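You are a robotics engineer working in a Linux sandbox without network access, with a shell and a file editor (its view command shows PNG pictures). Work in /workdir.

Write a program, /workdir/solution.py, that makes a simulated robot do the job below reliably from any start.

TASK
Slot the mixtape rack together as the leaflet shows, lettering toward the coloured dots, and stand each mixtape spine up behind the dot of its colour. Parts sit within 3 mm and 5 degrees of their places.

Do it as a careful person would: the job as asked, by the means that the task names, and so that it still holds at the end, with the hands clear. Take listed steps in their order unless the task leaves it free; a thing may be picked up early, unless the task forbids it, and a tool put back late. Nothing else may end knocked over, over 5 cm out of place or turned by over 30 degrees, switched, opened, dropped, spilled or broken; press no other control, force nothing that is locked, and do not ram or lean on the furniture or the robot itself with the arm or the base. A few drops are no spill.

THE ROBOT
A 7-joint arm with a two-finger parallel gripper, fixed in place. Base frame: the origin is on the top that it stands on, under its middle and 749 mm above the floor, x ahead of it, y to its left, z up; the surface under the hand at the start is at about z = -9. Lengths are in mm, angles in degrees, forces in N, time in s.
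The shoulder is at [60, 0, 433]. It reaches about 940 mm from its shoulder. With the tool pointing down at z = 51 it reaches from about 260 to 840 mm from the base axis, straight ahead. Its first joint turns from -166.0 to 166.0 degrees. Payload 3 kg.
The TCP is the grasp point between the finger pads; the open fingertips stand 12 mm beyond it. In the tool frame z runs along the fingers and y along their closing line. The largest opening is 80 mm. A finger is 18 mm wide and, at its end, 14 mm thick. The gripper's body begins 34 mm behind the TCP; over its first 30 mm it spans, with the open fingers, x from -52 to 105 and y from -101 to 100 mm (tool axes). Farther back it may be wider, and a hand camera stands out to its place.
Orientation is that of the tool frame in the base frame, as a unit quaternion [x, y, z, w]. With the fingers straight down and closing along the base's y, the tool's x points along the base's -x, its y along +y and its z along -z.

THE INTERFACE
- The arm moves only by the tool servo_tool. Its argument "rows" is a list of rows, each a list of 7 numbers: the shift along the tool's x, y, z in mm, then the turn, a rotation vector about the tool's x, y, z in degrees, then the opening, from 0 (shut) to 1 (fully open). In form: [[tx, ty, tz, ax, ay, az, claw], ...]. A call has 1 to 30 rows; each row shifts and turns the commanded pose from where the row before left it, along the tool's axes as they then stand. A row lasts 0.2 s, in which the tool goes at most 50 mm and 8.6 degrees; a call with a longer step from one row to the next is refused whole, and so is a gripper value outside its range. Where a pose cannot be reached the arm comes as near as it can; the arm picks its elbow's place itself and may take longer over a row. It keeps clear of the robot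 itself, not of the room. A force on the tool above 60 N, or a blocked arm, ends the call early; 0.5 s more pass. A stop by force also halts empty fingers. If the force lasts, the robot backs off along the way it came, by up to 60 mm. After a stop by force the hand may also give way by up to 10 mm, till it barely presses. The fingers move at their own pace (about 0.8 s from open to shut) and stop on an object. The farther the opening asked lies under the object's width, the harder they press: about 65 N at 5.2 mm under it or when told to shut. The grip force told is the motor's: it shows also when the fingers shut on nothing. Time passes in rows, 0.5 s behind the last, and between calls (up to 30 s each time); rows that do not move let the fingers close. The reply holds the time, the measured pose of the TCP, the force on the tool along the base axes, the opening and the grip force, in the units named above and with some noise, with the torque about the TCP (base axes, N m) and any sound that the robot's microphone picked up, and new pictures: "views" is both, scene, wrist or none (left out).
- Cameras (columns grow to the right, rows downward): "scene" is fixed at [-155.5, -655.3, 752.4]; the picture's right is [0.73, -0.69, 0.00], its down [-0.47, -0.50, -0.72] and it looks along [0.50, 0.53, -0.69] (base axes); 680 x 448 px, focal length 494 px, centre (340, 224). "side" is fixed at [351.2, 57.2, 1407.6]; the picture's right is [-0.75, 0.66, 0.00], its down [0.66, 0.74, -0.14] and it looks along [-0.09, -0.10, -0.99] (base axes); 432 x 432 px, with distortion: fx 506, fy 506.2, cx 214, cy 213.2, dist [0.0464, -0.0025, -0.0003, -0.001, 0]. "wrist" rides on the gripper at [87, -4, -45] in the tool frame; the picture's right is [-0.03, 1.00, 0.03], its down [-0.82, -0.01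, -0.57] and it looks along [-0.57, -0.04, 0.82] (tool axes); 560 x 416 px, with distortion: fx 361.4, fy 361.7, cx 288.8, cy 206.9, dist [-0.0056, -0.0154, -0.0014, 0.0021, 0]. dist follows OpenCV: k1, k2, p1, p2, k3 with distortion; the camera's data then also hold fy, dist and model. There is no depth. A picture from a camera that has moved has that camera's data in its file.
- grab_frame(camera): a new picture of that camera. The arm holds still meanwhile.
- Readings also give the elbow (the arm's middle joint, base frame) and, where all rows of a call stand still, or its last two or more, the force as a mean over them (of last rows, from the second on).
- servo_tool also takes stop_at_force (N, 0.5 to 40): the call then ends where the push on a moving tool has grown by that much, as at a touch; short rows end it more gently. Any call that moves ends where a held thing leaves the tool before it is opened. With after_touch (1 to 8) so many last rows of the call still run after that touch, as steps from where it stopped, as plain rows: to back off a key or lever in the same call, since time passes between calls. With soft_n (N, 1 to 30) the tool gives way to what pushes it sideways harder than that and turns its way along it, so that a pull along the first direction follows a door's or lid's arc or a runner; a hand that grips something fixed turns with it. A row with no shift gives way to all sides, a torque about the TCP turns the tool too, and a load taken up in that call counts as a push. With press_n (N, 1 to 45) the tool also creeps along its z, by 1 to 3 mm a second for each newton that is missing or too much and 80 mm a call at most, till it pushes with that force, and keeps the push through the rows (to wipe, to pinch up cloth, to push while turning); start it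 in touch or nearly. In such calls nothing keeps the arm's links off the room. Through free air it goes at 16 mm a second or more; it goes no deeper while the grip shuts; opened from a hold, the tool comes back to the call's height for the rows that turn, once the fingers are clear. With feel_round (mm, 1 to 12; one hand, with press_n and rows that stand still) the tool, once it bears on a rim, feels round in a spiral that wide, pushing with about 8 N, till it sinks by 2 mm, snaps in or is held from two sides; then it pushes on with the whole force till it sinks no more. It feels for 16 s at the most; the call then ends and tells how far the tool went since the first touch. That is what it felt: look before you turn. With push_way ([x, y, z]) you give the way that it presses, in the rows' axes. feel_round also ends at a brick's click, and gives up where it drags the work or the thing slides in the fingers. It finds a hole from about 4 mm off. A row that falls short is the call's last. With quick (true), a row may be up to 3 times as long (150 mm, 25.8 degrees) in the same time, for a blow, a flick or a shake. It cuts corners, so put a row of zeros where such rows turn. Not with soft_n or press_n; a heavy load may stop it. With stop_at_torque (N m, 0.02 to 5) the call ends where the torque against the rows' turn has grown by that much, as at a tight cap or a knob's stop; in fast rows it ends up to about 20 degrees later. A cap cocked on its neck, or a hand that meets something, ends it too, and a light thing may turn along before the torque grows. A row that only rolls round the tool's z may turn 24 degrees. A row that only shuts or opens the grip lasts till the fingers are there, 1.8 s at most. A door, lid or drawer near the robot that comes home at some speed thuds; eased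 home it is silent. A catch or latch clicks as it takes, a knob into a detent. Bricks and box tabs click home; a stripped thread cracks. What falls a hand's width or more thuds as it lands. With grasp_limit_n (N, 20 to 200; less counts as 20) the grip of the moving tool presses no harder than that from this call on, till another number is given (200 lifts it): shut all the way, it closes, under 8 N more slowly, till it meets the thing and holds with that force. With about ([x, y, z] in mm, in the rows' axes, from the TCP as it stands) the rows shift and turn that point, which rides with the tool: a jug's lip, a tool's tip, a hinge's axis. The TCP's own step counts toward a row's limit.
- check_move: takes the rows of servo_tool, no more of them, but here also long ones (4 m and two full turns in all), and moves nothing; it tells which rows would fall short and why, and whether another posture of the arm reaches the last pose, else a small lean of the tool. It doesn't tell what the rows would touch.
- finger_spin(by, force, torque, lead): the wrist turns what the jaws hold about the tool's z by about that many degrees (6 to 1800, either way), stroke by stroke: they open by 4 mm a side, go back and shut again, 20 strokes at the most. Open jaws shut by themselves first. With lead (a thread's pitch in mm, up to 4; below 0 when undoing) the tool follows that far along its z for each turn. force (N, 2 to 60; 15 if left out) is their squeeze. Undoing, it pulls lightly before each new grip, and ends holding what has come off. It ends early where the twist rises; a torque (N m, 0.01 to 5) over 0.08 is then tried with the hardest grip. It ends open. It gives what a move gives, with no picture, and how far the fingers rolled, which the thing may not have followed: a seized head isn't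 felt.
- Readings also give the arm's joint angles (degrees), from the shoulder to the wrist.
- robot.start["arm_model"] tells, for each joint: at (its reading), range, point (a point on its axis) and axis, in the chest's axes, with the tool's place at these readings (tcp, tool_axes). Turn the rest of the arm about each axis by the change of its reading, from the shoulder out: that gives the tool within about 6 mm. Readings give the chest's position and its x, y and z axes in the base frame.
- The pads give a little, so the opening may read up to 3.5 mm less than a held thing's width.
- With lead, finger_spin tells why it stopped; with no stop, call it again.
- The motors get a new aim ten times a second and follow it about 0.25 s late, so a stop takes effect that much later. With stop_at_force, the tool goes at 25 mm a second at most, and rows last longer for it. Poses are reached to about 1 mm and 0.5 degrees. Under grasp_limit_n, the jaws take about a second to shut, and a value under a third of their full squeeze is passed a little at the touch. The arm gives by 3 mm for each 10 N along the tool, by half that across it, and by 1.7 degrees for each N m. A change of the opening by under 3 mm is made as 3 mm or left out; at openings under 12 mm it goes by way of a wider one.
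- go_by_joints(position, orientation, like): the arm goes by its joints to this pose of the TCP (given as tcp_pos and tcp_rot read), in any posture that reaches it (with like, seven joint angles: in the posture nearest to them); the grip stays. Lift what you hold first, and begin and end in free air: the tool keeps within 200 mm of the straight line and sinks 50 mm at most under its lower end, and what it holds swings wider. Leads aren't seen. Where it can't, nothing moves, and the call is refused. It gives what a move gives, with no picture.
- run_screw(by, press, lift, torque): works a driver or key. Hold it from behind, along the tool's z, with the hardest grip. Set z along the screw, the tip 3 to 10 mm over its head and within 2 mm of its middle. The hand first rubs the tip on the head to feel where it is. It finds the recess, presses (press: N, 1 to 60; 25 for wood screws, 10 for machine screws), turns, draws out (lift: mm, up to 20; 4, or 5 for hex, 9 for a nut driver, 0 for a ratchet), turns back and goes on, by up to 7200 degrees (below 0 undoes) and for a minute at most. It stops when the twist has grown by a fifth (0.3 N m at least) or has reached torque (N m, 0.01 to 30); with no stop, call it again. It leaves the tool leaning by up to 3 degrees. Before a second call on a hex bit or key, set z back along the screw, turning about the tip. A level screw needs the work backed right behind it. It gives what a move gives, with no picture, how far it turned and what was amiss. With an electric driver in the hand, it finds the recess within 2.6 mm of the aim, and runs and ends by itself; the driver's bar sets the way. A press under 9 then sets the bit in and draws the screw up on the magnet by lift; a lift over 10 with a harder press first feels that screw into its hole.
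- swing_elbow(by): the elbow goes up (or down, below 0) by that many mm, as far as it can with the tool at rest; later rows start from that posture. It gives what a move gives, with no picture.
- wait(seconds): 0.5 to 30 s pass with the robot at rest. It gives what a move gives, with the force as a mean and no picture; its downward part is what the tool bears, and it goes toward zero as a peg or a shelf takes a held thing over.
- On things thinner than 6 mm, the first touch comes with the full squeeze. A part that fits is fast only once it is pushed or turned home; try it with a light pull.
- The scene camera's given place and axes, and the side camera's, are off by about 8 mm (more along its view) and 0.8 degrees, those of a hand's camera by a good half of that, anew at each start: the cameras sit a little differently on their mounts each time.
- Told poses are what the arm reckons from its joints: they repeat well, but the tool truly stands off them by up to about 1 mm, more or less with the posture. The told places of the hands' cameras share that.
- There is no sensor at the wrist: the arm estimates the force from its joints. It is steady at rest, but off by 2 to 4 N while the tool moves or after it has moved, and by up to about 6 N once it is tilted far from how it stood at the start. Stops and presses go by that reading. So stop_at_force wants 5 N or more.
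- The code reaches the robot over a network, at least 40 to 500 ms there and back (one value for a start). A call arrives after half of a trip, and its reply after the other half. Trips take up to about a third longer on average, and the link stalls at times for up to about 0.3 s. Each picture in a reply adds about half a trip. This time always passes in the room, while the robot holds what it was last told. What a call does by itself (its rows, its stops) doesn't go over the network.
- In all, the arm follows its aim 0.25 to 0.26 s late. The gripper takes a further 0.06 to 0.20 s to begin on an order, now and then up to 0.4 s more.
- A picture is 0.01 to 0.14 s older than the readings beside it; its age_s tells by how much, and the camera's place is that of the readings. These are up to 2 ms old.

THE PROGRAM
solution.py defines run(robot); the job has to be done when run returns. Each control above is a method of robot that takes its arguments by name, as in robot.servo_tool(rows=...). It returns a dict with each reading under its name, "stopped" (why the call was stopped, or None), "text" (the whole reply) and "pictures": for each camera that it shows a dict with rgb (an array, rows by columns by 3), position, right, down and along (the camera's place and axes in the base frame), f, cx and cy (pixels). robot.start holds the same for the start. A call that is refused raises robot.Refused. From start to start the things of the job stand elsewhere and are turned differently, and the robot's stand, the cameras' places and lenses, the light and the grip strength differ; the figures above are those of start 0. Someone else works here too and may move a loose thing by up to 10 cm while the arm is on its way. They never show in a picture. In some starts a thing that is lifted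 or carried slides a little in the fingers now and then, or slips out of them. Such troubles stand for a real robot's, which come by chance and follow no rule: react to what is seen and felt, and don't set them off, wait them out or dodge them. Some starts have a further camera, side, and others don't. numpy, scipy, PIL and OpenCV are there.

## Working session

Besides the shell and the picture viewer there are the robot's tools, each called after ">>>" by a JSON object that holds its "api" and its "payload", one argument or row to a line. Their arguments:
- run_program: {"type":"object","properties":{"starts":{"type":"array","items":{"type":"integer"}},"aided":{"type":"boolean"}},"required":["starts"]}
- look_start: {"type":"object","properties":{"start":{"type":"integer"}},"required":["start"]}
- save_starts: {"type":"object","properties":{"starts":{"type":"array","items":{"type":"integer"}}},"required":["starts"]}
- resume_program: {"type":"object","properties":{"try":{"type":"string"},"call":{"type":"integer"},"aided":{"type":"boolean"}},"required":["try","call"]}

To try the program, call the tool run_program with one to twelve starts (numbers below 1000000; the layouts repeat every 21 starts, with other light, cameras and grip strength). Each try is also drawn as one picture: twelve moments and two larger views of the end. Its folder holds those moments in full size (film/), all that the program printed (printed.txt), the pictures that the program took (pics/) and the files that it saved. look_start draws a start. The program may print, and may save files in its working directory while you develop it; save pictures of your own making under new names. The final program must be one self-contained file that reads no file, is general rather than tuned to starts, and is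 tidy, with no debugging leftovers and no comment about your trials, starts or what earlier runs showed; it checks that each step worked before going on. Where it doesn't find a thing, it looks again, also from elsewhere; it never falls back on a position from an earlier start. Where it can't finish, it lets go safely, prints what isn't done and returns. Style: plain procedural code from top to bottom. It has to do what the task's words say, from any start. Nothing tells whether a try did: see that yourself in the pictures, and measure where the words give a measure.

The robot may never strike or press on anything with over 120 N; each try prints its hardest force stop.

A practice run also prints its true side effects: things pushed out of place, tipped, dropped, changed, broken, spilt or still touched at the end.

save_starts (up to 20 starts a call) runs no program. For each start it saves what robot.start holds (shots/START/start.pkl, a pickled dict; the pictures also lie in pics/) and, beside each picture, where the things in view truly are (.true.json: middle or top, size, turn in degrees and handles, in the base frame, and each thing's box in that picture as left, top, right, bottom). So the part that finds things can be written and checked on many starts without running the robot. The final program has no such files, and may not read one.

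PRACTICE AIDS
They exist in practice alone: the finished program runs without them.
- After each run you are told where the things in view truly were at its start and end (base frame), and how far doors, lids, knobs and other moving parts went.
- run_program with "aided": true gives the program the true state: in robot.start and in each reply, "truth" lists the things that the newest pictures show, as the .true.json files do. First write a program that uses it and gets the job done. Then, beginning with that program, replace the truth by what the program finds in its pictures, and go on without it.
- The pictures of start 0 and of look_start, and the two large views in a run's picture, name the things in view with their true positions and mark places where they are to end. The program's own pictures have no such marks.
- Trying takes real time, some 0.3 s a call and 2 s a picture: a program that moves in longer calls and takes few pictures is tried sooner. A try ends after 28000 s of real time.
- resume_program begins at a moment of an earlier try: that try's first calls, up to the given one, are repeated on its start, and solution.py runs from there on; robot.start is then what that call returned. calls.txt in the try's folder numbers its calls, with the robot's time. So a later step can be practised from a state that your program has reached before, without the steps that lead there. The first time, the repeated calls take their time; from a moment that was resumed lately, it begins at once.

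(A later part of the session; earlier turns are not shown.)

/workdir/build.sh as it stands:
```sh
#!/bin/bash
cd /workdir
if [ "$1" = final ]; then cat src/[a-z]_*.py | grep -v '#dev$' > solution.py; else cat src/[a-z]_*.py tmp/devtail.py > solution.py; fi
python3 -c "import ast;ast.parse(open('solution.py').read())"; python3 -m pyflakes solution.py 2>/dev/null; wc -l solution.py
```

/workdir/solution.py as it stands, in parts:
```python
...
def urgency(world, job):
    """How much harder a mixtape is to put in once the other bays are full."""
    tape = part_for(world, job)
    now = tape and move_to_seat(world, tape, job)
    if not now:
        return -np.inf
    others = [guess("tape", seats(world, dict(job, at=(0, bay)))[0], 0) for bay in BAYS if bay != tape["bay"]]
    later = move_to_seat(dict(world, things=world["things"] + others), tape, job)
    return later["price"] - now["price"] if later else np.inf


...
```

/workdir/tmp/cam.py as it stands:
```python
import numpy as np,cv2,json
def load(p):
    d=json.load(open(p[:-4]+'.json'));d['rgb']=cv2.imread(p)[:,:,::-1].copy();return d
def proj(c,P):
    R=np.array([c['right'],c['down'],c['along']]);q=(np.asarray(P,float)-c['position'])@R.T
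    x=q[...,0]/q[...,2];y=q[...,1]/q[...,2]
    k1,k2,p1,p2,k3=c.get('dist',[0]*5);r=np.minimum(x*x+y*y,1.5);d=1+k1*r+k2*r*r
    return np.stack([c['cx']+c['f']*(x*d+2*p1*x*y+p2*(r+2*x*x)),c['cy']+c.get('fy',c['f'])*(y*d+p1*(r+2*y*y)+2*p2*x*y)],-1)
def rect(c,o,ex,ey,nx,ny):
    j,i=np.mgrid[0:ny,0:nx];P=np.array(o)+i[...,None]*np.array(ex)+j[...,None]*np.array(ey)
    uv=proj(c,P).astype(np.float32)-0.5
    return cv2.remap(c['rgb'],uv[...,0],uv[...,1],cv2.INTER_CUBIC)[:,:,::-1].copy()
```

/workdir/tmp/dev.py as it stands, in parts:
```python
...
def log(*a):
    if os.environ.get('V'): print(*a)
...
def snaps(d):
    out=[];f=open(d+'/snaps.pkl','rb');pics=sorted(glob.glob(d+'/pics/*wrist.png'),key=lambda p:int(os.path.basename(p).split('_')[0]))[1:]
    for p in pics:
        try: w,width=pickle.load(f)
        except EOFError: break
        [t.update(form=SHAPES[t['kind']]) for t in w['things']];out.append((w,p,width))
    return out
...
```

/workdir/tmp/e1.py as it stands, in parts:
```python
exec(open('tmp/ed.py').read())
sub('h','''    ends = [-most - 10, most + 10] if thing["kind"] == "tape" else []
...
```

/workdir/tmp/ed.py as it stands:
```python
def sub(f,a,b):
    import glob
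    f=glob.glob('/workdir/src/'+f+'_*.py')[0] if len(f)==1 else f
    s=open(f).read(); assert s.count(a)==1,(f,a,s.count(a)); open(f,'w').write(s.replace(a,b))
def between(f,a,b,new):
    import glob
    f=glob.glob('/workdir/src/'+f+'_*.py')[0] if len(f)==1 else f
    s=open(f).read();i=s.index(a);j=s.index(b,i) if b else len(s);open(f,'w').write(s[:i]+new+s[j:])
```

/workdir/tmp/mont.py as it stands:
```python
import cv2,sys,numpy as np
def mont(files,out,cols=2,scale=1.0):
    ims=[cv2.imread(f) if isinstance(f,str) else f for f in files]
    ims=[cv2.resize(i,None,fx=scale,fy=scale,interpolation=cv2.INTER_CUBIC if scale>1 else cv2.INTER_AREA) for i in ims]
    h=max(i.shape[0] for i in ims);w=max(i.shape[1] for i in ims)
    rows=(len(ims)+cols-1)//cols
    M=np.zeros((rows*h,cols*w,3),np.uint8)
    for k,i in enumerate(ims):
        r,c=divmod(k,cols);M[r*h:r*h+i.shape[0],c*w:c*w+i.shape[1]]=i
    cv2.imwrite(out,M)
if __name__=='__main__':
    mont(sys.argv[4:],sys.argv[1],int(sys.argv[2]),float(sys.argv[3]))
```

>>> {"api": "run_program", "payload": {
  "starts": [158,137],
  "aided": true
}}

```text
start 158: the program ran to its end; ended at 844 s after 427 calls; force stops 0; side effects: none; picture: runs/051_start158/film.png
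truly, at the start (base frame, mm): rack divider middle [317.0, -56.0, 39.0], turned 173.0 degrees; rack divider middle [312.0, -102.0, 39.0], turned 173.0 degrees; rack divider middle [306.0, -148.0, 39.0], turned 173.0 degrees; rack divider middle [306.0, -195.0, 39.0], turned 173.0 degrees; front rail middle [145.0, -408.0, 27.0], turned -89.0 degrees; rack sign middle [399.0, -435.0, 58.0], turned 83.0 degrees; red mixtape middle [298.0, -801.0, 43.0], turned 173.0 degrees; orange mixtape middle [160.0, -728.0, 43.0], turned 173.0 degrees; yellow mixtape middle [307.0, -728.0, 43.0], turned 173.0 degrees; green mixtape middle [165.0, -691.0, 43.0], turned 173.0 degrees; teal mixtape middle [316.0, -655.0, 43.0], turned 173.0 degrees; blue mixtape middle [156.0, -764.0, 43.0], turned 173.0 degrees; purple mixtape middle [302.0, -764.0, 43.0], turned 173.0 degrees; pink mixtape middle [311.0, -691.0, 43.0], turned 173.0 degrees; white mixtape middle [169.0, -655.0, 43.0], turned 173.0 degrees; tape rack base middle [272.0, -419.0, 25.0], turned -97.0 degrees
truly, at the end (base frame, mm): rack divider middle [292.0, -258.0, 44.0], turned 173.0 degrees; rack divider middle [279.0, -365.0, 44.0], turned 173.0 degrees; rack divider middle [265.0, -473.0, 44.0], turned 173.0 degrees; rack divider middle [252.0, -581.0, 44.0], turned 173.0 degrees; front rail middle [213.0, -412.0, 56.0], turned -97.0 degrees; rack sign middle [331.0, -426.0, 87.0], turned -97.0 degrees; red mixtape middle [289.0, -278.0, 64.0], turned 173.0 degrees; orange mixtape middle [285.0, -312.0, 64.0], turned 174.0 degrees; yellow mixtape middle [279.0, -345.0, 63.0], turned 173.0 degrees; green mixtape middle [276.0, -385.0, 63.0], turned 173.0 degrees; teal mixtape middle [272.0, -419.0, 64.0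], turned -7.0 degrees; blue mixtape middle [268.0, -453.0, 63.0], turned 173.0 degrees; purple mixtape middle [262.0, -493.0, 64.0], turned 172.0 degrees; pink mixtape middle [259.0, -527.0, 64.0], turned -7.0 degrees; white mixtape middle [254.0, -560.0, 64.0], turned 173.0 degrees; tape rack base middle [272.0, -419.0, 25.0], turned -97.0 degrees
The rack is built and all mixtapes are in their places.

start 137: the program ran to its end; ended at 1166 s after 498 calls; force stops 0; side effects: none; picture: runs/051_start137/film.png
truly, at the start (base frame, mm): rack divider middle [317.0, -56.0, 39.0], turned 173.0 degrees; rack divider middle [312.0, -102.0, 39.0], turned 173.0 degrees; rack divider middle [306.0, -148.0, 39.0], turned 173.0 degrees; rack divider middle [306.0, -195.0, 39.0], turned 173.0 degrees; front rail middle [145.0, -408.0, 27.0], turned -89.0 degrees; rack sign middle [399.0, -435.0, 58.0], turned 83.0 degrees; red mixtape middle [298.0, -801.0, 43.0], turned 173.0 degrees; orange mixtape middle [160.0, -728.0, 43.0], turned 173.0 degrees; yellow mixtape middle [307.0, -728.0, 43.0], turned 173.0 degrees; green mixtape middle [165.0, -691.0, 43.0], turned 173.0 degrees; teal mixtape middle [316.0, -655.0, 43.0], turned 173.0 degrees; blue mixtape middle [156.0, -764.0, 43.0], turned 173.0 degrees; purple mixtape middle [302.0, -764.0, 43.0], turned 173.0 degrees; pink mixtape middle [311.0, -691.0, 43.0], turned 173.0 degrees; white mixtape middle [169.0, -655.0, 43.0], turned 173.0 degrees; tape rack base middle [272.0, -419.0, 25.0], turned -97.0 degrees
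truly, at the end (base frame, mm): rack divider middle [292.0, -257.0, 44.0], turned 173.0 degrees; rack divider middle [279.0, -365.0, 44.0], turned 173.0 degrees; rack divider middle [265.0, -472.0, 44.0], turned 173.0 degrees; rack divider middle [252.0, -580.0, 44.0], turned 173.0 degrees; front rail middle [213.0, -411.0, 56.0], turned -97.0 degrees; rack sign middle [331.0, -426.0, 87.0], turned -97.0 degrees; red mixtape middle [289.0, -278.0, 64.0], turned -7.0 degrees; orange mixtape middle [285.0, -311.0, 64.0], turned 173.0 degrees; yellow mixtape middle [281.0, -345.0, 63.0], turned 173.0 degrees; green mixtape middle [276.0, -385.0, 64.0], turned 172.0 degrees; teal mixtape middle [273.0, -419.0, 64.0], turned -7.0 degrees; blue mixtape middle [268.0, -453.0, 63.0], turned 173.0 degrees; purple mixtape middle [262.0, -493.0, 64.0], turned 172.0 degrees; pink mixtape middle [259.0, -527.0, 63.0], turned -7.0 degrees; white mixtape middle [254.0, -560.0, 64.0], turned 173.0 degrees; tape rack base middle [272.0, -419.0, 25.0], turned -97.0 degrees
the mixtape for dot 1: the fingers did not get round it
the mixtape for dot 1: the fingers did not get round it
The rack is built and all mixtapes are in their places.
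```

```bash
cd /workdir && grep -n -B6 -A1 "missed" runs/051_start137/log.txt | cut -c1-230; grep -A4 "take tape" runs/051_start158/log.txt | head -6;  grep -A4 "take tape" runs/051_start137/log.txt | sed -n 13,18p; python3 - <<'E'
exec(open('tmp/dev.py').read())
for d in ('runs/051_start137','runs/051_start158'):
    S=snaps(d);L=open(d+'/log.txt').read().split('\n');n=0
    for l in L:
        if l.startswith(' snap'): n=int(l.split()[1])
        if l.startswith('take tape'): print(d[5:],n+1,S[n][0]['posture'],S[n][0]['tool'][:3,3],l)
E
```

```text
196-  refit rail  [-0.5 -0.3 0.5 -0.6 -0.2 0.2] 0.99 136
197-  misfit [-0.5 -1.0 -0.2 -0.5 0.5 1.2]
198-take tape [28.0 0.0 62.8 -0.0 -150.0 -0.0] 3.0 1 8 19.1
199- snap 40 t 451.6
200-  refit tape  [-0.5 0.0 0.7 -0.0 0.0 0.1] 0.92 16
201-  short time_s: 459.0 tcp_pos: [269.0, -792.7, 93.4] tcp_rot: [0.964, -0.052, 0.256, 0.041] force: [0.5, -2.2, 0.7] wrist_torque: [0.38, -0.18, 0.1] gripper_width: 27.3 gripper_force: 0.1 joint angles: [-81.7
202:  missed [9.9 0.8 -18.6 -0.1 -0.2 -0.4] 27.3 [1.1, -2.7, -1.6]
203-TROUBLE the mixtape for dot 1 the fingers did not get round it [268.6 -793.5 93.5 168.9 -8.9 44.4]
--
217-  refit tape  [0.1 0.0 -1.0 -0.0 0.0 -0.1] 0.95 99
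218-stand up 0.2 to [106.5 290.5 0.0 -0.0 -0.0 -90.0]
219-take tape [37.7 -0.0 62.8 -180.0 0.0 0.0] 12.0 26 8 9.5
220- snap 45 t 497.0
221-  refit tape  [-0.6 -0.3 0.0 -0.1 0.1 0.2] 0.98 39
222-  short time_s: 504.8 tcp_pos: [260.5, -791.5, 93.5] tcp_rot: [0.061, 0.993, -0.104, -0.006] force: [0.1, -2.2, -1.0] wrist_torque: [0.38, -0.21, 0.0] gripper_width: 24.2 gripper_force: 0.1 joint angles: [-74
223:  missed [0.0 -0.4 -5.9 -0.1 0.0 -0.2] 24.2 [-1.8, -2.0, -1.0]
224-TROUBLE the mixtape for dot 1 the fingers did not get round it [259.6 -794.5 77.2 -10.9 -178.0 18.6]
take tape [-14.0 0.0 62.7 0.0 180.0 0.0] -0.0 0 8 1.7
 snap 40 t 394.6
  refit tape  [0.5 -0.1 0.3 0.0 0.1 0.0] 1.0 28
  width 16.3 16.3 [-1.1, -1.0, -0.8]
  lifted [-0.1, 1.3, -4.0] 16.3 None
--
take tape [37.7 -0.0 69.8 -180.0 0.0 0.0] 12.0 26 8 9.8
 snap 50 t 542.1
  refit tape  [-1.0 0.0 0.3 -0.1 0.2 0.1] 0.98 39
  width 17.2 16.4 [-0.5, -1.3, 2.0]
  lifted [0.0, -0.6, -3.2] 16.9 None
--
051_start137 40 [-82.   73.7   4.7  48.5  30.8  50.3  87.1] [ 268.4 -794.   131.6] take tape [28.0 0.0 62.8 -0.0 -150.0 -0.0] 3.0 1 8 19.1
051_start137 45 [-74.1  71.3  -2.1  51.8  -3.9  45.7 -64.8] [ 258.8 -795.   130.6] take tape [37.7 -0.0 62.8 -180.0 0.0 0.0] 12.0 26 8 9.5
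051_start137 50 [-75.1  70.1  -0.3  52.7  -6.1  46.2 -63.9] [ 259.1 -793.8  137.6] take tape [37.7 -0.0 69.8 -180.0 0.0 0.0] 12.0 26 8 9.8
051_start137 56 [-33.9  17.4   8.1 156.2 -20.4   7.5  91.3] [ 414.9 -136.6  130.6] take tape [-7.0 0.0 62.8 0.0 180.0 0.0] -0.0 0 8 2.5
051_start137 60 [-80.5  55.8  -2.9  77.5   2.9  46.6 -77.1] [ 151.8 -726.5  132.2] take tape [-7.0 0.0 62.8 0.0 180.0 0.0] 0.0 0 8 1.3
051_start137 64 [-72.6  63.4   1.1  63.   -1.   53.8 -64.4] [ 298.2 -727.1  132.7] take tape [7.0 0.0 62.8 -180.0 0.0 0.0] 0.0 1 8 1.2
051_start137 68 [-83.8  49.9   2.   89.1  -2.3  41.3 -73.6] [ 156.1 -690.   131.4] take tape [7.0 0.0 62.8 -180.0 0.0 0.0] 0.0 1 8 1.0
051_start137 72 [-62.7  55.2  -3.7  77.9  -6.7  52.5 -53.3] [ 335.5 -656.4  131.2] take tape [21.0 0.0 62.8 -0.0 -170.0 -0.0] -0.0 1 8 5.0
051_start137 76 [-83.   63.9  -0.8  62.4   0.7  53.5 -76.6] [ 147.  -762.5  131.3] take tape [7.0 0.0 62.8 -180.0 0.0 0.0] -0.0 1 8 1.1
051_start137 80 [-76.7  71.9   4.9  48.5   5.6  56.  -69.8] [ 300.  -764.3  131.7] take tape [0.0 0.0 62.8 0.0 170.0 0.0] 0.0 0 8 2.4
051_start137 84 [-63.5  62.7  -5.4  63.7  -3.8  59.5 -56.9] [ 330.7 -693.5  131.8] take tape [-21.0 0.0 62.8 179.3 -0.0 15.7] -0.0 0 8 4.8
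051_start137 88 [-79.5  44.6  -1.8  99.1   1.9  36.5 -75.2] [ 160.8 -654.1  132.3] take tape [7.0 0.0 62.8 -180.0 0.0 0.0] -0.0 1 8 0.7
051_start158 40 [-81.9  55.7  -1.7  77.7   1.9  46.8 -77. ] [ 146.1 -725.8  132.2] take tape [-14.0 0.0 62.7 0.0 180.0 0.0] -0.0 0 8 1.7
051_start158 44 [-72.1  63.4   0.5  63.1  -0.3  53.6 -64.8] [ 299.7 -726.8  132.2] take tape [-7.0 0.0 62.7 0.0 180.0 0.0] -0.0 0 8 1.2
051_start158 48 [-84.   49.8   2.5  89.   -2.8  41.4 -73.3] [ 158.  -690.2  131.9] take tape [7.0 0.0 62.7 -180.0 0.0 0.0] 0.0 1 8 0.9
051_start158 52 [-62.9  55.3  -3.5  77.5  -6.6  53.  -53.6] [ 336.8 -656.8  132.3] take tape [21.0 0.0 62.7 -0.0 -170.0 -0.0] -0.0 1 8 5.0
051_start158 56 [-83.1  63.9  -0.2  62.1   0.1  53.6 -76. ] [ 149.9 -763.1  132.1] take tape [-7.0 0.0 62.7 0.0 180.0 0.0] 0.0 0 8 1.0
051_start158 60 [-76.1  71.5   4.1  49.1   6.2  55.5 -71.2] [ 302.1 -763.9  132.1] take tape [0.0 0.0 62.7 0.0 170.0 0.0] 0.0 0 8 2.5
051_start158 64 [-63.2  62.   -5.6  65.   -4.1  58.2 -56.5] [ 332.  -693.   132.3] take tape [-21.0 0.0 62.7 179.3 -0.0 15.7] 0.0 0 8 4.9
051_start158 68 [-79.6  44.5  -1.6  99.6   1.9  35.7 -75.2] [ 162.3 -653.5  131.5] take tape [-7.0 0.0 62.7 0.0 180.0 0.0] 0.0 0 8 0.6
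051_start158 72 [-79.1  72.8   4.8  49.6  16.8  46.8 -82.4] [ 284.8 -792.2  131.2] take tape [14.0 0.0 62.7 -177.3 0.0 31.3] 6.0 1 8 17.9
```

```bash
cd /workdir && python3 - <<'E'
exec(open('tmp/ed.py').read())
sub('i','''    """How much harder a mixtape is to put in once the other bays are full."""
''','''    """How much harder a mixtape is to put in once the other bays are full.

    One that is reached only with a leaning hand comes last, as the fingers then need the room of its neighbours.
    """
''')
sub('i','''    if not now:
        return -np.inf
''','''    if not now or now["round"] > now["span"]:
        return -now["price"] if now else -np.inf
''')
E
./build.sh final; python3 tmp/lint.py; cp solution.py tmp/final_052.py; diff tmp/final_050.py solution.py
```

```text
2046 solution.py
unused {'run'}
long []
1986c1986,1989
<     """How much harder a mixtape is to put in once the other bays are full."""
---
>     """How much harder a mixtape is to put in once the other bays are full.
> 
>     One that is reached only with a leaning hand comes last, as the fingers then need the room of its neighbours.
>     """
1989,1990c1992,1993
<     if not now:
<         return -np.inf
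---
>     if not now or now["round"] > now["span"]:
>         return -now["price"] if now else -np.inf
```

>>> {"api": "run_program", "payload": {
  "starts": [161,162,163,164,165,166,167,168,169,179,200,221]
}}

```text
start 161: the program ran to its end; ended at 1430 s after 567 calls; force stops 0; side effects: none; picture: runs/052_start161/film.png
truly, at the start (base frame, mm): rack divider middle [317.0, 351.0, 34.0], turned -177.0 degrees; rack divider middle [320.0, 304.0, 34.0], turned -177.0 degrees; rack divider middle [322.0, 257.0, 34.0], turned -177.0 degrees; rack divider middle [325.0, 209.0, 34.0], turned -177.0 degrees; front rail middle [210.0, -34.0, 22.0], turned 102.0 degrees; rack sign middle [467.0, -13.0, 53.0], turned 93.0 degrees; red mixtape middle [431.0, -397.0, 38.0], turned -177.0 degrees; orange mixtape middle [281.0, -349.0, 38.0], turned -177.0 degrees; yellow mixtape middle [427.0, -322.0, 38.0], turned -178.0 degrees; green mixtape middle [279.0, -312.0, 38.0], turned -177.0 degrees; teal mixtape middle [423.0, -248.0, 38.0], turned -177.0 degrees; blue mixtape middle [283.0, -386.0, 38.0], turned -177.0 degrees; purple mixtape middle [429.0, -360.0, 38.0], turned -177.0 degrees; pink mixtape middle [425.0, -285.0, 38.0], turned -177.0 degrees; white mixtape middle [277.0, -274.0, 38.0], turned 3.0 degrees; mixtape rack leaflet middle [625.0, 122.0, 131.0], turned -87.0 degrees
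truly, at the end (base frame, mm): rack divider middle [328.0, 144.0, 39.0], turned -177.0 degrees; rack divider middle [334.0, 35.0, 39.0], turned -177.0 degrees; rack divider middle [339.0, -75.0, 39.0], turned -177.0 degrees; rack divider middle [345.0, -185.0, 39.0], turned -177.0 degrees; front rail middle [277.0, -24.0, 51.0], turned 93.0 degrees; rack sign middle [396.0, -17.0, 83.0], turned -87.0 degrees; red mixtape middle [329.0, 124.0, 59.0], turned 3.0 degrees; orange mixtape middle [331.0, 90.0, 59.0], turned -176.0 degrees; yellow mixtape middle [332.0, 55.0, 60.0], turned 3.0 degrees; green mixtape middle [334.0, 14.0, 59.0], turned 4.0 degrees; teal mixtape middle [336.0, -20.0, 59.0], turned -176.0 degrees; blue mixtape middle [338.0, -55.0, 59.0], turned 3.0 degrees; purple mixtape middle [341.0, -96.0, 59.0], turned 3.0 degrees; pink mixtape middle [342.0, -130.0, 60.0], turned -177.0 degrees; white mixtape middle [345.0, -165.0, 59.0], turned 3.0 degrees; tape rack base middle [337.0, -20.0, 20.0], turned -87.0 degrees
the mixtape for dot 6: the fingers don't hold it
the mixtape for dot 8: the fingers don't hold it
the mixtape for dot 8: the arm was stopped on its way (the held thing left the tool; the commanded pose is now the measured one)
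The rack is built and all mixtapes are in their places.

start 162: the program ran to its end; ended at 1133 s after 447 calls; force stops 0; side effects: none; picture: runs/052_start162/film.png
truly, at the start (base frame, mm): rack divider middle [363.0, 217.0, 31.0], turned 166.0 degrees; rack divider middle [351.0, 171.0, 31.0], turned 166.0 degrees; rack divider middle [339.0, 125.0, 31.0], turned 166.0 degrees; rack divider middle [328.0, 79.0, 31.0], turned 166.0 degrees; front rail middle [145.0, -113.0, 19.0], turned 76.0 degrees; rack sign middle [398.0, -177.0, 51.0], turned 76.0 degrees; red mixtape middle [249.0, -535.0, 36.0], turned 166.0 degrees; orange mixtape middle [119.0, -444.0, 36.0], turned 166.0 degrees; yellow mixtape middle [268.0, -463.0, 36.0], turned 166.0 degrees; green mixtape middle [128.0, -408.0, 36.0], turned 166.0 degrees; teal mixtape middle [286.0, -390.0, 36.0], turned 166.0 degrees; blue mixtape middle [110.0, -481.0, 36.0], turned 166.0 degrees; purple mixtape middle [258.0, -499.0, 36.0], turned 166.0 degrees; pink mixtape middle [277.0, -426.0, 36.0], turned 166.0 degrees; white mixtape middle [137.0, -372.0, 36.0], turned 166.0 degrees; duster middle [75.0, -673.0, 6.0], its own corners [[24.0, -639.0, 3.0], [10.0, -719.0, -8.0], [170.0, -629.0, -8.0], [136.0, -546.0, -6.0]], 32% lying open
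truly, at the end (base frame, mm): rack divider middle [312.0, 16.0, 36.0], turned 166.0 degrees; rack divider middle [285.0, -91.0, 36.0], turned 166.0 degrees; rack divider middle [258.0, -198.0, 36.0], turned 166.0 degrees; rack divider middle [232.0, -306.0, 36.0], turned 166.0 degrees; front rail middle [213.0, -130.0, 49.0], turned 76.0 degrees; rack sign middle [330.0, -160.0, 80.0], turned -104.0 degrees; red mixtape middle [307.0, -4.0, 57.0], turned 167.0 degrees; orange mixtape middle [299.0, -37.0, 57.0], turned -14.0 degrees; yellow mixtape middle [291.0, -71.0, 57.0], turned 166.0 degrees; green mixtape middle [281.0, -111.0, 57.0], turned 166.0 degrees; teal mixtape middle [272.0, -145.0, 57.0], turned 166.0 degrees; blue mixtape middle [263.0, -178.0, 57.0], turned -14.0 degrees; purple mixtape middle [254.0, -219.0, 57.0], turned -15.0 degrees; pink mixtape middle [245.0, -251.0, 57.0], turned -14.0 degrees; white mixtape middle [237.0, -286.0, 57.0], turned 166.0 degrees; tape rack base middle [272.0, -145.0, 17.0], turned -104.0 degrees
The rack is built and all mixtapes are in their places.

start 163: the program ran to its end; ended at 1057 s after 439 calls; force stops 0; side effects: wj swift foot tipped; wj swift collar tipped; picture: runs/052_start163/film.png
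truly, at the start (base frame, mm): rack divider middle [431.0, 699.0, 37.0], turned 172.0 degrees; rack divider middle [425.0, 655.0, 37.0], turned 172.0 degrees; rack divider middle [419.0, 611.0, 37.0], turned 172.0 degrees; rack divider middle [413.0, 567.0, 37.0], turned 171.0 degrees; front rail middle [261.0, 368.0, 26.0], turned 82.0 degrees; rack sign middle [504.0, 334.0, 55.0], turned 82.0 degrees; red mixtape middle [402.0, -16.0, 41.0], turned 172.0 degrees; orange mixtape middle [271.0, 55.0, 41.0], turned 172.0 degrees; yellow mixtape middle [412.0, 54.0, 41.0], turned 172.0 degrees; green mixtape middle [276.0, 90.0, 41.0], turned 172.0 degrees; teal mixtape middle [422.0, 124.0, 41.0], turned 172.0 degrees; blue mixtape middle [266.0, 20.0, 41.0], turned 172.0 degrees; purple mixtape middle [407.0, 19.0, 41.0], turned 172.0 degrees; pink mixtape middle [417.0, 89.0, 41.0], turned 172.0 degrees; white mixtape middle [281.0, 126.0, 41.0], turned 172.0 degrees
truly, at the end (base frame, mm): rack divider middle [404.0, 506.0, 42.0], turned 172.0 degrees; rack divider middle [390.0, 403.0, 42.0], turned 172.0 degrees; rack divider middle [376.0, 299.0, 42.0], turned 172.0 degrees; rack divider middle [361.0, 196.0, 42.0], turned 172.0 degrees; front rail middle [326.0, 359.0, 54.0], turned 82.0 degrees; rack sign middle [439.0, 343.0, 83.0], turned -98.0 degrees; red mixtape middle [401.0, 487.0, 61.0], turned 171.0 degrees; orange mixtape middle [397.0, 454.0, 61.0], turned -8.0 degrees; yellow mixtape middle [393.0, 422.0, 61.0], turned 173.0 degrees; green mixtape middle [387.0, 383.0, 61.0], turned -9.0 degrees; teal mixtape middle [383.0, 351.0, 61.0], turned -8.0 degrees; blue mixtape middle [378.0, 319.0, 61.0], turned -8.0 degrees; purple mixtape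 middle [372.0, 280.0, 61.0], turned 171.0 degrees; pink mixtape middle [368.0, 248.0, 61.0], turned -9.0 degrees; white mixtape middle [363.0, 216.0, 61.0], turned -8.0 degrees; tape rack base middle [383.0, 351.0, 24.0], turned -98.0 degrees
The rack is built and all mixtapes are in their places.

start 164: the program ran to its end; ended at 1080 s after 445 calls; force stops 0; side effects: none; picture: runs/052_start164/film.png
truly, at the start (base frame, mm): rack divider middle [341.0, 243.0, 33.0], turned 174.0 degrees; rack divider middle [336.0, 197.0, 33.0], turned 174.0 degrees; rack divider middle [331.0, 152.0, 33.0], turned 174.0 degrees; rack divider middle [326.0, 107.0, 33.0], turned 174.0 degrees; front rail middle [178.0, -101.0, 21.0], turned 84.0 degrees; rack sign middle [427.0, -128.0, 52.0], turned 84.0 degrees; red mixtape middle [334.0, -490.0, 38.0], turned 174.0 degrees; orange mixtape middle [198.0, -420.0, 38.0], turned 174.0 degrees; yellow mixtape middle [342.0, -418.0, 38.0], turned 174.0 degrees; green mixtape middle [195.0, -383.0, 38.0], turned 174.0 degrees; teal mixtape middle [349.0, -346.0, 38.0], turned 174.0 degrees; blue mixtape middle [194.0, -456.0, 38.0], turned 174.0 degrees; purple mixtape middle [338.0, -454.0, 38.0], turned 174.0 degrees; pink mixtape middle [345.0, -382.0, 38.0], turned 174.0 degrees; white mixtape middle [205.0, -348.0, 38.0], turned 174.0 degrees; tape rack base middle [302.0, -115.0, 20.0], turned -96.0 degrees
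truly, at the end (base frame, mm): rack divider middle [320.0, 45.0, 38.0], turned 174.0 degrees; rack divider middle [309.0, -61.0, 38.0], turned 174.0 degrees; rack divider middle [297.0, -167.0, 38.0], turned 174.0 degrees; rack divider middle [285.0, -273.0, 38.0], turned 174.0 degrees; front rail middle [245.0, -108.0, 50.0], turned 84.0 degrees; rack sign middle [360.0, -120.0, 80.0], turned -96.0 degrees; red mixtape middle [318.0, 25.0, 58.0], turned -5.0 degrees; orange mixtape middle [313.0, -8.0, 58.0], turned -6.0 degrees; yellow mixtape middle [310.0, -41.0, 58.0], turned 174.0 degrees; green mixtape middle [306.0, -81.0, 58.0], turned -6.0 degrees; teal mixtape middle [303.0, -114.0, 58.0], turned 174.0 degrees; blue mixtape middle [299.0, -147.0, 58.0], turned -6.0 degrees; purple mixtape middle [294.0, -186.0, 58.0], turned -7.0 degrees; pink mixtape middle [291.0, -220.0, 58.0], turned -7.0 degrees; white mixtape middle [288.0, -253.0, 58.0], turned 173.0 degrees; tape rack base middle [303.0, -114.0, 20.0], turned -96.0 degrees
The rack is built and all mixtapes are in their places.

start 165: the program ran to its end; ended at 1042 s after 438 calls; force stops 0; side effects: none; picture: runs/052_start165/film.png
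truly, at the start (base frame, mm): rack divider middle [308.0, 183.0, 30.0], turned 179.0 degrees; rack divider middle [307.0, 138.0, 30.0], turned 179.0 degrees; rack divider middle [306.0, 92.0, 30.0], turned 179.0 degrees; rack divider middle [305.0, 47.0, 30.0], turned 179.0 degrees; front rail middle [175.0, -172.0, 18.0], turned 89.0 degrees; rack sign middle [425.0, -178.0, 49.0], turned 89.0 degrees; red mixtape middle [363.0, -544.0, 34.0], turned 179.0 degrees; orange mixtape middle [222.0, -487.0, 34.0], turned 179.0 degrees; yellow mixtape middle [365.0, -472.0, 34.0], turned 179.0 degrees; green mixtape middle [223.0, -451.0, 34.0], turned 179.0 degrees; teal mixtape middle [367.0, -400.0, 34.0], turned 0.0 degrees; blue mixtape middle [222.0, -523.0, 34.0], turned 179.0 degrees; purple mixtape middle [364.0, -508.0, 34.0], turned 178.0 degrees; pink mixtape middle [366.0, -436.0, 34.0], turned 179.0 degrees; white mixtape middle [224.0, -415.0, 34.0], turned 179.0 degrees
truly, at the end (base frame, mm): rack divider middle [304.0, -16.0, 35.0], turned 179.0 degrees; rack divider middle [301.0, -122.0, 35.0], turned 179.0 degrees; rack divider middle [299.0, -228.0, 35.0], turned 179.0 degrees; rack divider middle [297.0, -334.0, 35.0], turned 179.0 degrees; front rail middle [242.0, -174.0, 47.0], turned 89.0 degrees; rack sign middle [358.0, -176.0, 77.0], turned -91.0 degrees; red mixtape middle [304.0, -36.0, 55.0], turned -1.0 degrees; orange mixtape middle [304.0, -69.0, 54.0], turned 0.0 degrees; yellow mixtape middle [302.0, -102.0, 55.0], turned -1.0 degrees; green mixtape middle [302.0, -142.0, 55.0], turned 0.0 degrees; teal mixtape middle [301.0, -175.0, 55.0], turned -1.0 degrees; blue mixtape middle [300.0, -208.0, 54.0], turned 179.0 degrees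; purple mixtape middle [299.0, -248.0, 54.0], turned 178.0 degrees; pink mixtape middle [299.0, -281.0, 55.0], turned -1.0 degrees; white mixtape middle [297.0, -314.0, 54.0], turned 179.0 degrees; tape rack base middle [300.0, -175.0, 17.0], turned -91.0 degrees
The rack is built and all mixtapes are in their places.

start 166: the program ran to its end; ended at 969 s after 448 calls; force stops 0; side effects: wj swift foot tipped; wj swift collar tipped; wj swift knob tipped; picture: runs/052_start166/film.png
truly, at the start (base frame, mm): rack divider middle [257.0, 254.0, 29.0], turned -166.0 degrees; rack divider middle [261.0, 207.0, 29.0], turned -165.0 degrees; rack divider middle [272.0, 162.0, 29.0], turned -165.0 degrees; rack divider middle [284.0, 117.0, 29.0], turned -165.0 degrees; front rail middle [217.0, -133.0, 17.0], turned 105.0 degrees; rack sign middle [464.0, -69.0, 48.0], turned 105.0 degrees; red mixtape middle [504.0, -445.0, 34.0], turned -165.0 degrees; orange mixtape middle [351.0, -428.0, 34.0], turned -165.0 degrees; yellow mixtape middle [486.0, -374.0, 34.0], turned -165.0 degrees; green mixtape middle [341.0, -393.0, 34.0], turned -165.0 degrees; teal mixtape middle [467.0, -303.0, 34.0], turned -165.0 degrees; blue mixtape middle [360.0, -464.0, 34.0], turned -165.0 degrees; purple mixtape middle [495.0, -410.0, 34.0], turned -165.0 degrees; pink mixtape middle [477.0, -339.0, 34.0], turned -165.0 degrees; white mixtape middle [332.0, -357.0, 34.0], turned -165.0 degrees; tape rack base middle [340.0, -101.0, 16.0], turned -75.0 degrees
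truly, at the end (base frame, mm): rack divider middle [300.0, 53.0, 34.0], turned -165.0 degrees; rack divider middle [327.0, -52.0, 34.0], turned -165.0 degrees; rack divider middle [355.0, -156.0, 34.0], turned -165.0 degrees; rack divider middle [382.0, -261.0, 34.0], turned -165.0 degrees; front rail middle [284.0, -119.0, 46.0], turned 105.0 degrees; rack sign middle [398.0, -89.0, 77.0], turned -75.0 degrees; red mixtape middle [305.0, 33.0, 54.0], turned 16.0 degrees; orange mixtape middle [314.0, 1.0, 54.0], turned 15.0 degrees; yellow mixtape middle [322.0, -32.0, 54.0], turned 15.0 degrees; green mixtape middle [332.0, -71.0, 54.0], turned 16.0 degrees; teal mixtape middle [341.0, -104.0, 54.0], turned -165.0 degrees; blue mixtape middle [350.0, -136.0, 54.0], turned -165.0 degrees; purple mixtape middle [360.0, -176.0, 54.0], turned -166.0 degrees; pink mixtape middle [368.0, -209.0, 54.0], turned 15.0 degrees; white mixtape middle [378.0, -241.0, 54.0], turned -165.0 degrees; tape rack base middle [341.0, -104.0, 16.0], turned -75.0 degrees
The rack is built and all mixtapes are in their places.

start 167: the program ran to its end; ended at 978 s after 428 calls; force stops 0; side effects: none; picture: runs/052_start167/film.png
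truly, at the start (base frame, mm): rack divider middle [308.0, -615.0, 34.0], turned 0.0 degrees; rack divider middle [314.0, -569.0, 34.0], turned 0.0 degrees; rack divider middle [308.0, -523.0, 34.0], turned -179.0 degrees; rack divider middle [307.0, -476.0, 34.0], turned 0.0 degrees; front rail middle [432.0, -250.0, 22.0], turned -90.0 degrees; rack sign middle [178.0, -252.0, 53.0], turned -90.0 degrees; red mixtape middle [230.0, 121.0, 39.0], turned 1.0 degrees; orange mixtape middle [375.0, 68.0, 39.0], turned 0.0 degrees; yellow mixtape middle [231.0, 48.0, 39.0], turned 0.0 degrees; green mixtape middle [375.0, 31.0, 39.0], turned 0.0 degrees; teal mixtape middle [231.0, -25.0, 39.0], turned 0.0 degrees; blue mixtape middle [375.0, 104.0, 39.0], turned 0.0 degrees; purple mixtape middle [230.0, 85.0, 39.0], turned 0.0 degrees; pink mixtape middle [238.0, 12.0, 39.0], turned 0.0 degrees; white mixtape middle [375.0, -5.0, 39.0], turned 0.0 degrees; tape rack base middle [305.0, -251.0, 21.0], turned 90.0 degrees
truly, at the end (base frame, mm): rack divider middle [308.0, -413.0, 39.0], turned 1.0 degrees; rack divider middle [306.0, -305.0, 39.0], turned 1.0 degrees; rack divider middle [305.0, -197.0, 39.0], turned -179.0 degrees; rack divider middle [304.0, -90.0, 39.0], turned 1.0 degrees; front rail middle [364.0, -250.0, 51.0], turned -89.0 degrees; rack sign middle [247.0, -252.0, 82.0], turned 91.0 degrees; red mixtape middle [308.0, -393.0, 59.0], turned 1.0 degrees; orange mixtape middle [306.0, -359.0, 59.0], turned -179.0 degrees; yellow mixtape middle [308.0, -325.0, 59.0], turned 1.0 degrees; green mixtape middle [307.0, -285.0, 59.0], turned -179.0 degrees; teal mixtape middle [306.0, -251.0, 59.0], turned 1.0 degrees; blue mixtape middle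 [306.0, -218.0, 59.0], turned -179.0 degrees; purple mixtape middle [305.0, -177.0, 59.0], turned 0.0 degrees; pink mixtape middle [304.0, -144.0, 59.0], turned 1.0 degrees; white mixtape middle [304.0, -110.0, 59.0], turned 1.0 degrees; tape rack base middle [306.0, -251.0, 21.0], turned 91.0 degrees
The rack is built and all mixtapes are in their places.

start 168: the program ran to its end; ended at 1009 s after 448 calls; force stops 1, the hardest at 60 N; side effects: none; picture: runs/052_start168/film.png
truly, at the start (base frame, mm): rack divider middle [371.0, 243.0, 29.0], turned 169.0 degrees; rack divider middle [363.0, 199.0, 29.0], turned 169.0 degrees; rack divider middle [354.0, 155.0, 29.0], turned 169.0 degrees; rack divider middle [346.0, 111.0, 29.0], turned 169.0 degrees; front rail middle [179.0, -73.0, 17.0], turned 83.0 degrees; rack sign middle [428.0, -128.0, 47.0], turned 79.0 degrees; red mixtape middle [309.0, -476.0, 33.0], turned 169.0 degrees; orange mixtape middle [180.0, -398.0, 33.0], turned 169.0 degrees; yellow mixtape middle [322.0, -406.0, 33.0], turned 169.0 degrees; green mixtape middle [187.0, -362.0, 33.0], turned 169.0 degrees; teal mixtape middle [335.0, -336.0, 33.0], turned 169.0 degrees; blue mixtape middle [174.0, -433.0, 33.0], turned 169.0 degrees; purple mixtape middle [315.0, -441.0, 33.0], turned 169.0 degrees; pink mixtape middle [328.0, -371.0, 33.0], turned 169.0 degrees; white mixtape middle [193.0, -327.0, 33.0], turned 168.0 degrees; mixtape rack leaflet middle [621.0, 20.0, 128.0], turned -98.0 degrees
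truly, at the end (base frame, mm): rack divider middle [335.0, 49.0, 34.0], turned 169.0 degrees; rack divider middle [316.0, -54.0, 34.0], turned 169.0 degrees; rack divider middle [296.0, -158.0, 34.0], turned 169.0 degrees; rack divider middle [277.0, -261.0, 34.0], turned 169.0 degrees; front rail middle [250.0, -95.0, 45.0], turned 80.0 degrees; rack sign middle [362.0, -116.0, 75.0], turned -100.0 degrees; red mixtape middle [331.0, 29.0, 53.0], turned -10.0 degrees; orange mixtape middle [325.0, -3.0, 53.0], turned -11.0 degrees; yellow mixtape middle [319.0, -35.0, 53.0], turned -11.0 degrees; green mixtape middle [312.0, -74.0, 53.0], turned -10.0 degrees; teal mixtape middle [305.0, -106.0, 53.0], turned 170.0 degrees; blue mixtape middle [299.0, -138.0, 53.0], turned -10.0 degrees; purple mixtape middle [292.0, -177.0, 53.0], turned -10.0 degrees; pink mixtape middle [286.0, -209.0, 53.0], turned 169.0 degrees; white mixtape middle [281.0, -242.0, 53.0], turned 169.0 degrees; tape rack base middle [306.0, -106.0, 16.0], turned -100.0 degrees
The rack is built and all mixtapes are in their places.

start 169: the program ran to its end; ended at 940 s after 430 calls; force stops 0; side effects: none; picture: runs/052_start169/film.png
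truly, at the start (base frame, mm): rack divider middle [313.0, 48.0, 29.0], turned 174.0 degrees; rack divider middle [309.0, 3.0, 29.0], turned 174.0 degrees; rack divider middle [304.0, -43.0, 29.0], turned -5.0 degrees; rack divider middle [300.0, -89.0, 29.0], turned 174.0 degrees; front rail middle [152.0, -299.0, 17.0], turned 84.0 degrees; rack sign middle [404.0, -324.0, 48.0], turned 84.0 degrees; red mixtape middle [313.0, -688.0, 33.0], turned 174.0 degrees; orange mixtape middle [176.0, -620.0, 33.0], turned 174.0 degrees; yellow mixtape middle [320.0, -616.0, 33.0], turned 174.0 degrees; green mixtape middle [179.0, -584.0, 33.0], turned 174.0 degrees; teal mixtape middle [328.0, -543.0, 33.0], turned 174.0 degrees; blue mixtape middle [172.0, -656.0, 33.0], turned 174.0 degrees; purple mixtape middle [317.0, -652.0, 33.0], turned -5.0 degrees; pink mixtape middle [324.0, -579.0, 33.0], turned 174.0 degrees; white mixtape middle [183.0, -547.0, 33.0], turned 174.0 degrees; tape rack base middle [278.0, -312.0, 16.0], turned -96.0 degrees
truly, at the end (base frame, mm): rack divider middle [293.0, -152.0, 34.0], turned 175.0 degrees; rack divider middle [283.0, -258.0, 34.0], turned 175.0 degrees; rack divider middle [273.0, -365.0, 34.0], turned -5.0 degrees; rack divider middle [263.0, -471.0, 34.0], turned 175.0 degrees; front rail middle [220.0, -306.0, 46.0], turned 84.0 degrees; rack sign middle [336.0, -317.0, 76.0], turned -95.0 degrees; red mixtape middle [290.0, -171.0, 54.0], turned -6.0 degrees; orange mixtape middle [288.0, -205.0, 53.0], turned 174.0 degrees; yellow mixtape middle [285.0, -238.0, 54.0], turned 175.0 degrees; green mixtape middle [280.0, -278.0, 54.0], turned 174.0 degrees; teal mixtape middle [277.0, -311.0, 53.0], turned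 -6.0 degrees; blue mixtape middle [275.0, -345.0, 53.0], turned 175.0 degrees; purple mixtape middle [271.0, -385.0, 54.0], turned -6.0 degrees; pink mixtape middle [267.0, -418.0, 53.0], turned -5.0 degrees; white mixtape middle [264.0, -452.0, 53.0], turned 174.0 degrees; tape rack base middle [278.0, -312.0, 16.0], turned -95.0 degrees
The rack is built and all mixtapes are in their places.

start 179: the program ran to its end; ended at 970 s after 451 calls; force stops 1, the hardest at 60 N; side effects: none; picture: runs/052_start179/film.png
truly, at the start (base frame, mm): rack divider middle [317.0, -56.0, 39.0], turned 173.0 degrees; rack divider middle [312.0, -102.0, 39.0], turned 173.0 degrees; rack divider middle [306.0, -148.0, 39.0], turned 173.0 degrees; rack divider middle [306.0, -195.0, 39.0], turned 173.0 degrees; front rail middle [145.0, -408.0, 27.0], turned -89.0 degrees; rack sign middle [399.0, -435.0, 58.0], turned 83.0 degrees; red mixtape middle [298.0, -801.0, 43.0], turned 173.0 degrees; orange mixtape middle [160.0, -728.0, 43.0], turned 173.0 degrees; yellow mixtape middle [307.0, -728.0, 43.0], turned 173.0 degrees; green mixtape middle [165.0, -691.0, 43.0], turned 173.0 degrees; teal mixtape middle [316.0, -655.0, 43.0], turned 173.0 degrees; blue mixtape middle [156.0, -764.0, 43.0], turned 173.0 degrees; purple mixtape middle [302.0, -764.0, 43.0], turned 173.0 degrees; pink mixtape middle [311.0, -691.0, 43.0], turned 173.0 degrees; white mixtape middle [169.0, -655.0, 43.0], turned 173.0 degrees; mixtape rack leaflet middle [573.0, -265.0, 124.0], turned -100.0 degrees
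truly, at the end (base frame, mm): rack divider middle [292.0, -257.0, 44.0], turned 173.0 degrees; rack divider middle [279.0, -365.0, 44.0], turned 173.0 degrees; rack divider middle [265.0, -473.0, 44.0], turned 173.0 degrees; rack divider middle [252.0, -580.0, 44.0], turned 173.0 degrees; front rail middle [213.0, -412.0, 56.0], turned -97.0 degrees; rack sign middle [330.0, -426.0, 87.0], turned -97.0 degrees; red mixtape middle [289.0, -277.0, 63.0], turned 172.0 degrees; orange mixtape middle [285.0, -311.0, 64.0], turned 174.0 degrees; yellow mixtape middle [281.0, -345.0, 64.0], turned 173.0 degrees; green mixtape middle [275.0, -385.0, 64.0], turned 172.0 degrees; teal mixtape middle [272.0, -419.0, 64.0], turned -8.0 degrees; blue mixtape middle [267.0, -452.0, 63.0], turned 173.0 degrees; purple mixtape middle [262.0, -493.0, 64.0], turned 172.0 degrees; pink mixtape middle [259.0, -526.0, 64.0], turned -7.0 degrees; white mixtape middle [254.0, -560.0, 63.0], turned 173.0 degrees; tape rack base middle [272.0, -419.0, 25.0], turned -97.0 degrees
the mixtape for dot 6: the fingers don't hold it
The rack is built and all mixtapes are in their places.

start 200: the program ran to its end; ended at 931 s after 467 calls; force stops 0; side effects: none; picture: runs/052_start200/film.png
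truly, at the start (base frame, mm): rack divider middle [317.0, -56.0, 39.0], turned 173.0 degrees; rack divider middle [312.0, -102.0, 39.0], turned 173.0 degrees; rack divider middle [306.0, -148.0, 39.0], turned 173.0 degrees; rack divider middle [306.0, -195.0, 39.0], turned 173.0 degrees; front rail middle [145.0, -408.0, 27.0], turned -89.0 degrees; rack sign middle [399.0, -435.0, 58.0], turned 83.0 degrees; red mixtape middle [298.0, -801.0, 43.0], turned 173.0 degrees; orange mixtape middle [160.0, -728.0, 43.0], turned 173.0 degrees; yellow mixtape middle [307.0, -728.0, 43.0], turned 173.0 degrees; green mixtape middle [165.0, -691.0, 43.0], turned 173.0 degrees; teal mixtape middle [316.0, -655.0, 43.0], turned 173.0 degrees; blue mixtape middle [156.0, -764.0, 43.0], turned 173.0 degrees; purple mixtape middle [302.0, -764.0, 43.0], turned 173.0 degrees; pink mixtape middle [311.0, -691.0, 43.0], turned 173.0 degrees; white mixtape middle [169.0, -655.0, 43.0], turned 173.0 degrees; mixtape rack leaflet middle [573.0, -265.0, 124.0], turned -100.0 degrees
truly, at the end (base frame, mm): rack divider middle [292.0, -257.0, 44.0], turned 173.0 degrees; rack divider middle [279.0, -365.0, 44.0], turned 173.0 degrees; rack divider middle [265.0, -473.0, 44.0], turned 173.0 degrees; rack divider middle [252.0, -581.0, 44.0], turned 173.0 degrees; front rail middle [214.0, -412.0, 56.0], turned -97.0 degrees; rack sign middle [331.0, -426.0, 87.0], turned -97.0 degrees; red mixtape middle [289.0, -278.0, 63.0], turned 173.0 degrees; orange mixtape middle [285.0, -311.0, 64.0], turned 174.0 degrees; yellow mixtape middle [281.0, -345.0, 63.0], turned 172.0 degrees; green mixtape middle [277.0, -385.0, 65.0], turned 172.0 degrees; teal mixtape middle [272.0, -419.0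, 63.0], turned -7.0 degrees; blue mixtape middle [267.0, -452.0, 63.0], turned 172.0 degrees; purple mixtape middle [262.0, -493.0, 64.0], turned 173.0 degrees; pink mixtape middle [258.0, -526.0, 64.0], turned -7.0 degrees; white mixtape middle [254.0, -560.0, 64.0], turned 173.0 degrees; tape rack base middle [272.0, -419.0, 25.0], turned -97.0 degrees
divider 2: the fingers don't hold it
the mixtape for dot 8: the fingers don't hold it
The rack is built and all mixtapes are in their places.

start 221: the program ran to its end; ended at 906 s after 433 calls; force stops 1, the hardest at 60 N; side effects: none; picture: runs/052_start221/film.png
truly, at the start (base frame, mm): rack divider middle [317.0, -56.0, 39.0], turned 173.0 degrees; rack divider middle [312.0, -102.0, 39.0], turned 173.0 degrees; rack divider middle [306.0, -148.0, 39.0], turned 173.0 degrees; rack divider middle [306.0, -195.0, 39.0], turned 173.0 degrees; front rail middle [145.0, -408.0, 27.0], turned -89.0 degrees; rack sign middle [399.0, -435.0, 58.0], turned 83.0 degrees; red mixtape middle [298.0, -801.0, 43.0], turned 173.0 degrees; orange mixtape middle [160.0, -728.0, 43.0], turned 173.0 degrees; yellow mixtape middle [307.0, -728.0, 43.0], turned 173.0 degrees; green mixtape middle [165.0, -691.0, 43.0], turned 173.0 degrees; teal mixtape middle [316.0, -655.0, 43.0], turned 173.0 degrees; blue mixtape middle [156.0, -764.0, 43.0], turned 173.0 degrees; purple mixtape middle [302.0, -764.0, 43.0], turned 173.0 degrees; pink mixtape middle [311.0, -691.0, 43.0], turned 173.0 degrees; white mixtape middle [169.0, -655.0, 43.0], turned 173.0 degrees; tape rack base middle [272.0, -419.0, 25.0], turned -97.0 degrees
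truly, at the end (base frame, mm): rack divider middle [291.0, -257.0, 44.0], turned 173.0 degrees; rack divider middle [278.0, -364.0, 44.0], turned 173.0 degrees; rack divider middle [265.0, -472.0, 44.0], turned 173.0 degrees; rack divider middle [251.0, -580.0, 44.0], turned 173.0 degrees; front rail middle [213.0, -411.0, 56.0], turned -97.0 degrees; rack sign middle [330.0, -426.0, 87.0], turned -97.0 degrees; red mixtape middle [289.0, -277.0, 63.0], turned 172.0 degrees; orange mixtape middle [285.0, -312.0, 64.0], turned 174.0 degrees; yellow mixtape middle [281.0, -344.0, 64.0], turned 173.0 degrees; green mixtape middle [276.0, -385.0, 64.0], turned 173.0 degrees; teal mixtape middle [271.0, -418.0, 64.0], turned -7.0 degrees; blue mixtape middle [268.0, -452.0, 63.0], turned 173.0 degrees; purple mixtape middle [262.0, -492.0, 64.0], turned 173.0 degrees; pink mixtape middle [259.0, -526.0, 64.0], turned -7.0 degrees; white mixtape middle [253.0, -559.0, 64.0], turned 173.0 degrees; tape rack base middle [271.0, -418.0, 25.0], turned -97.0 degrees
The rack is built and all mixtapes are in their places.
```

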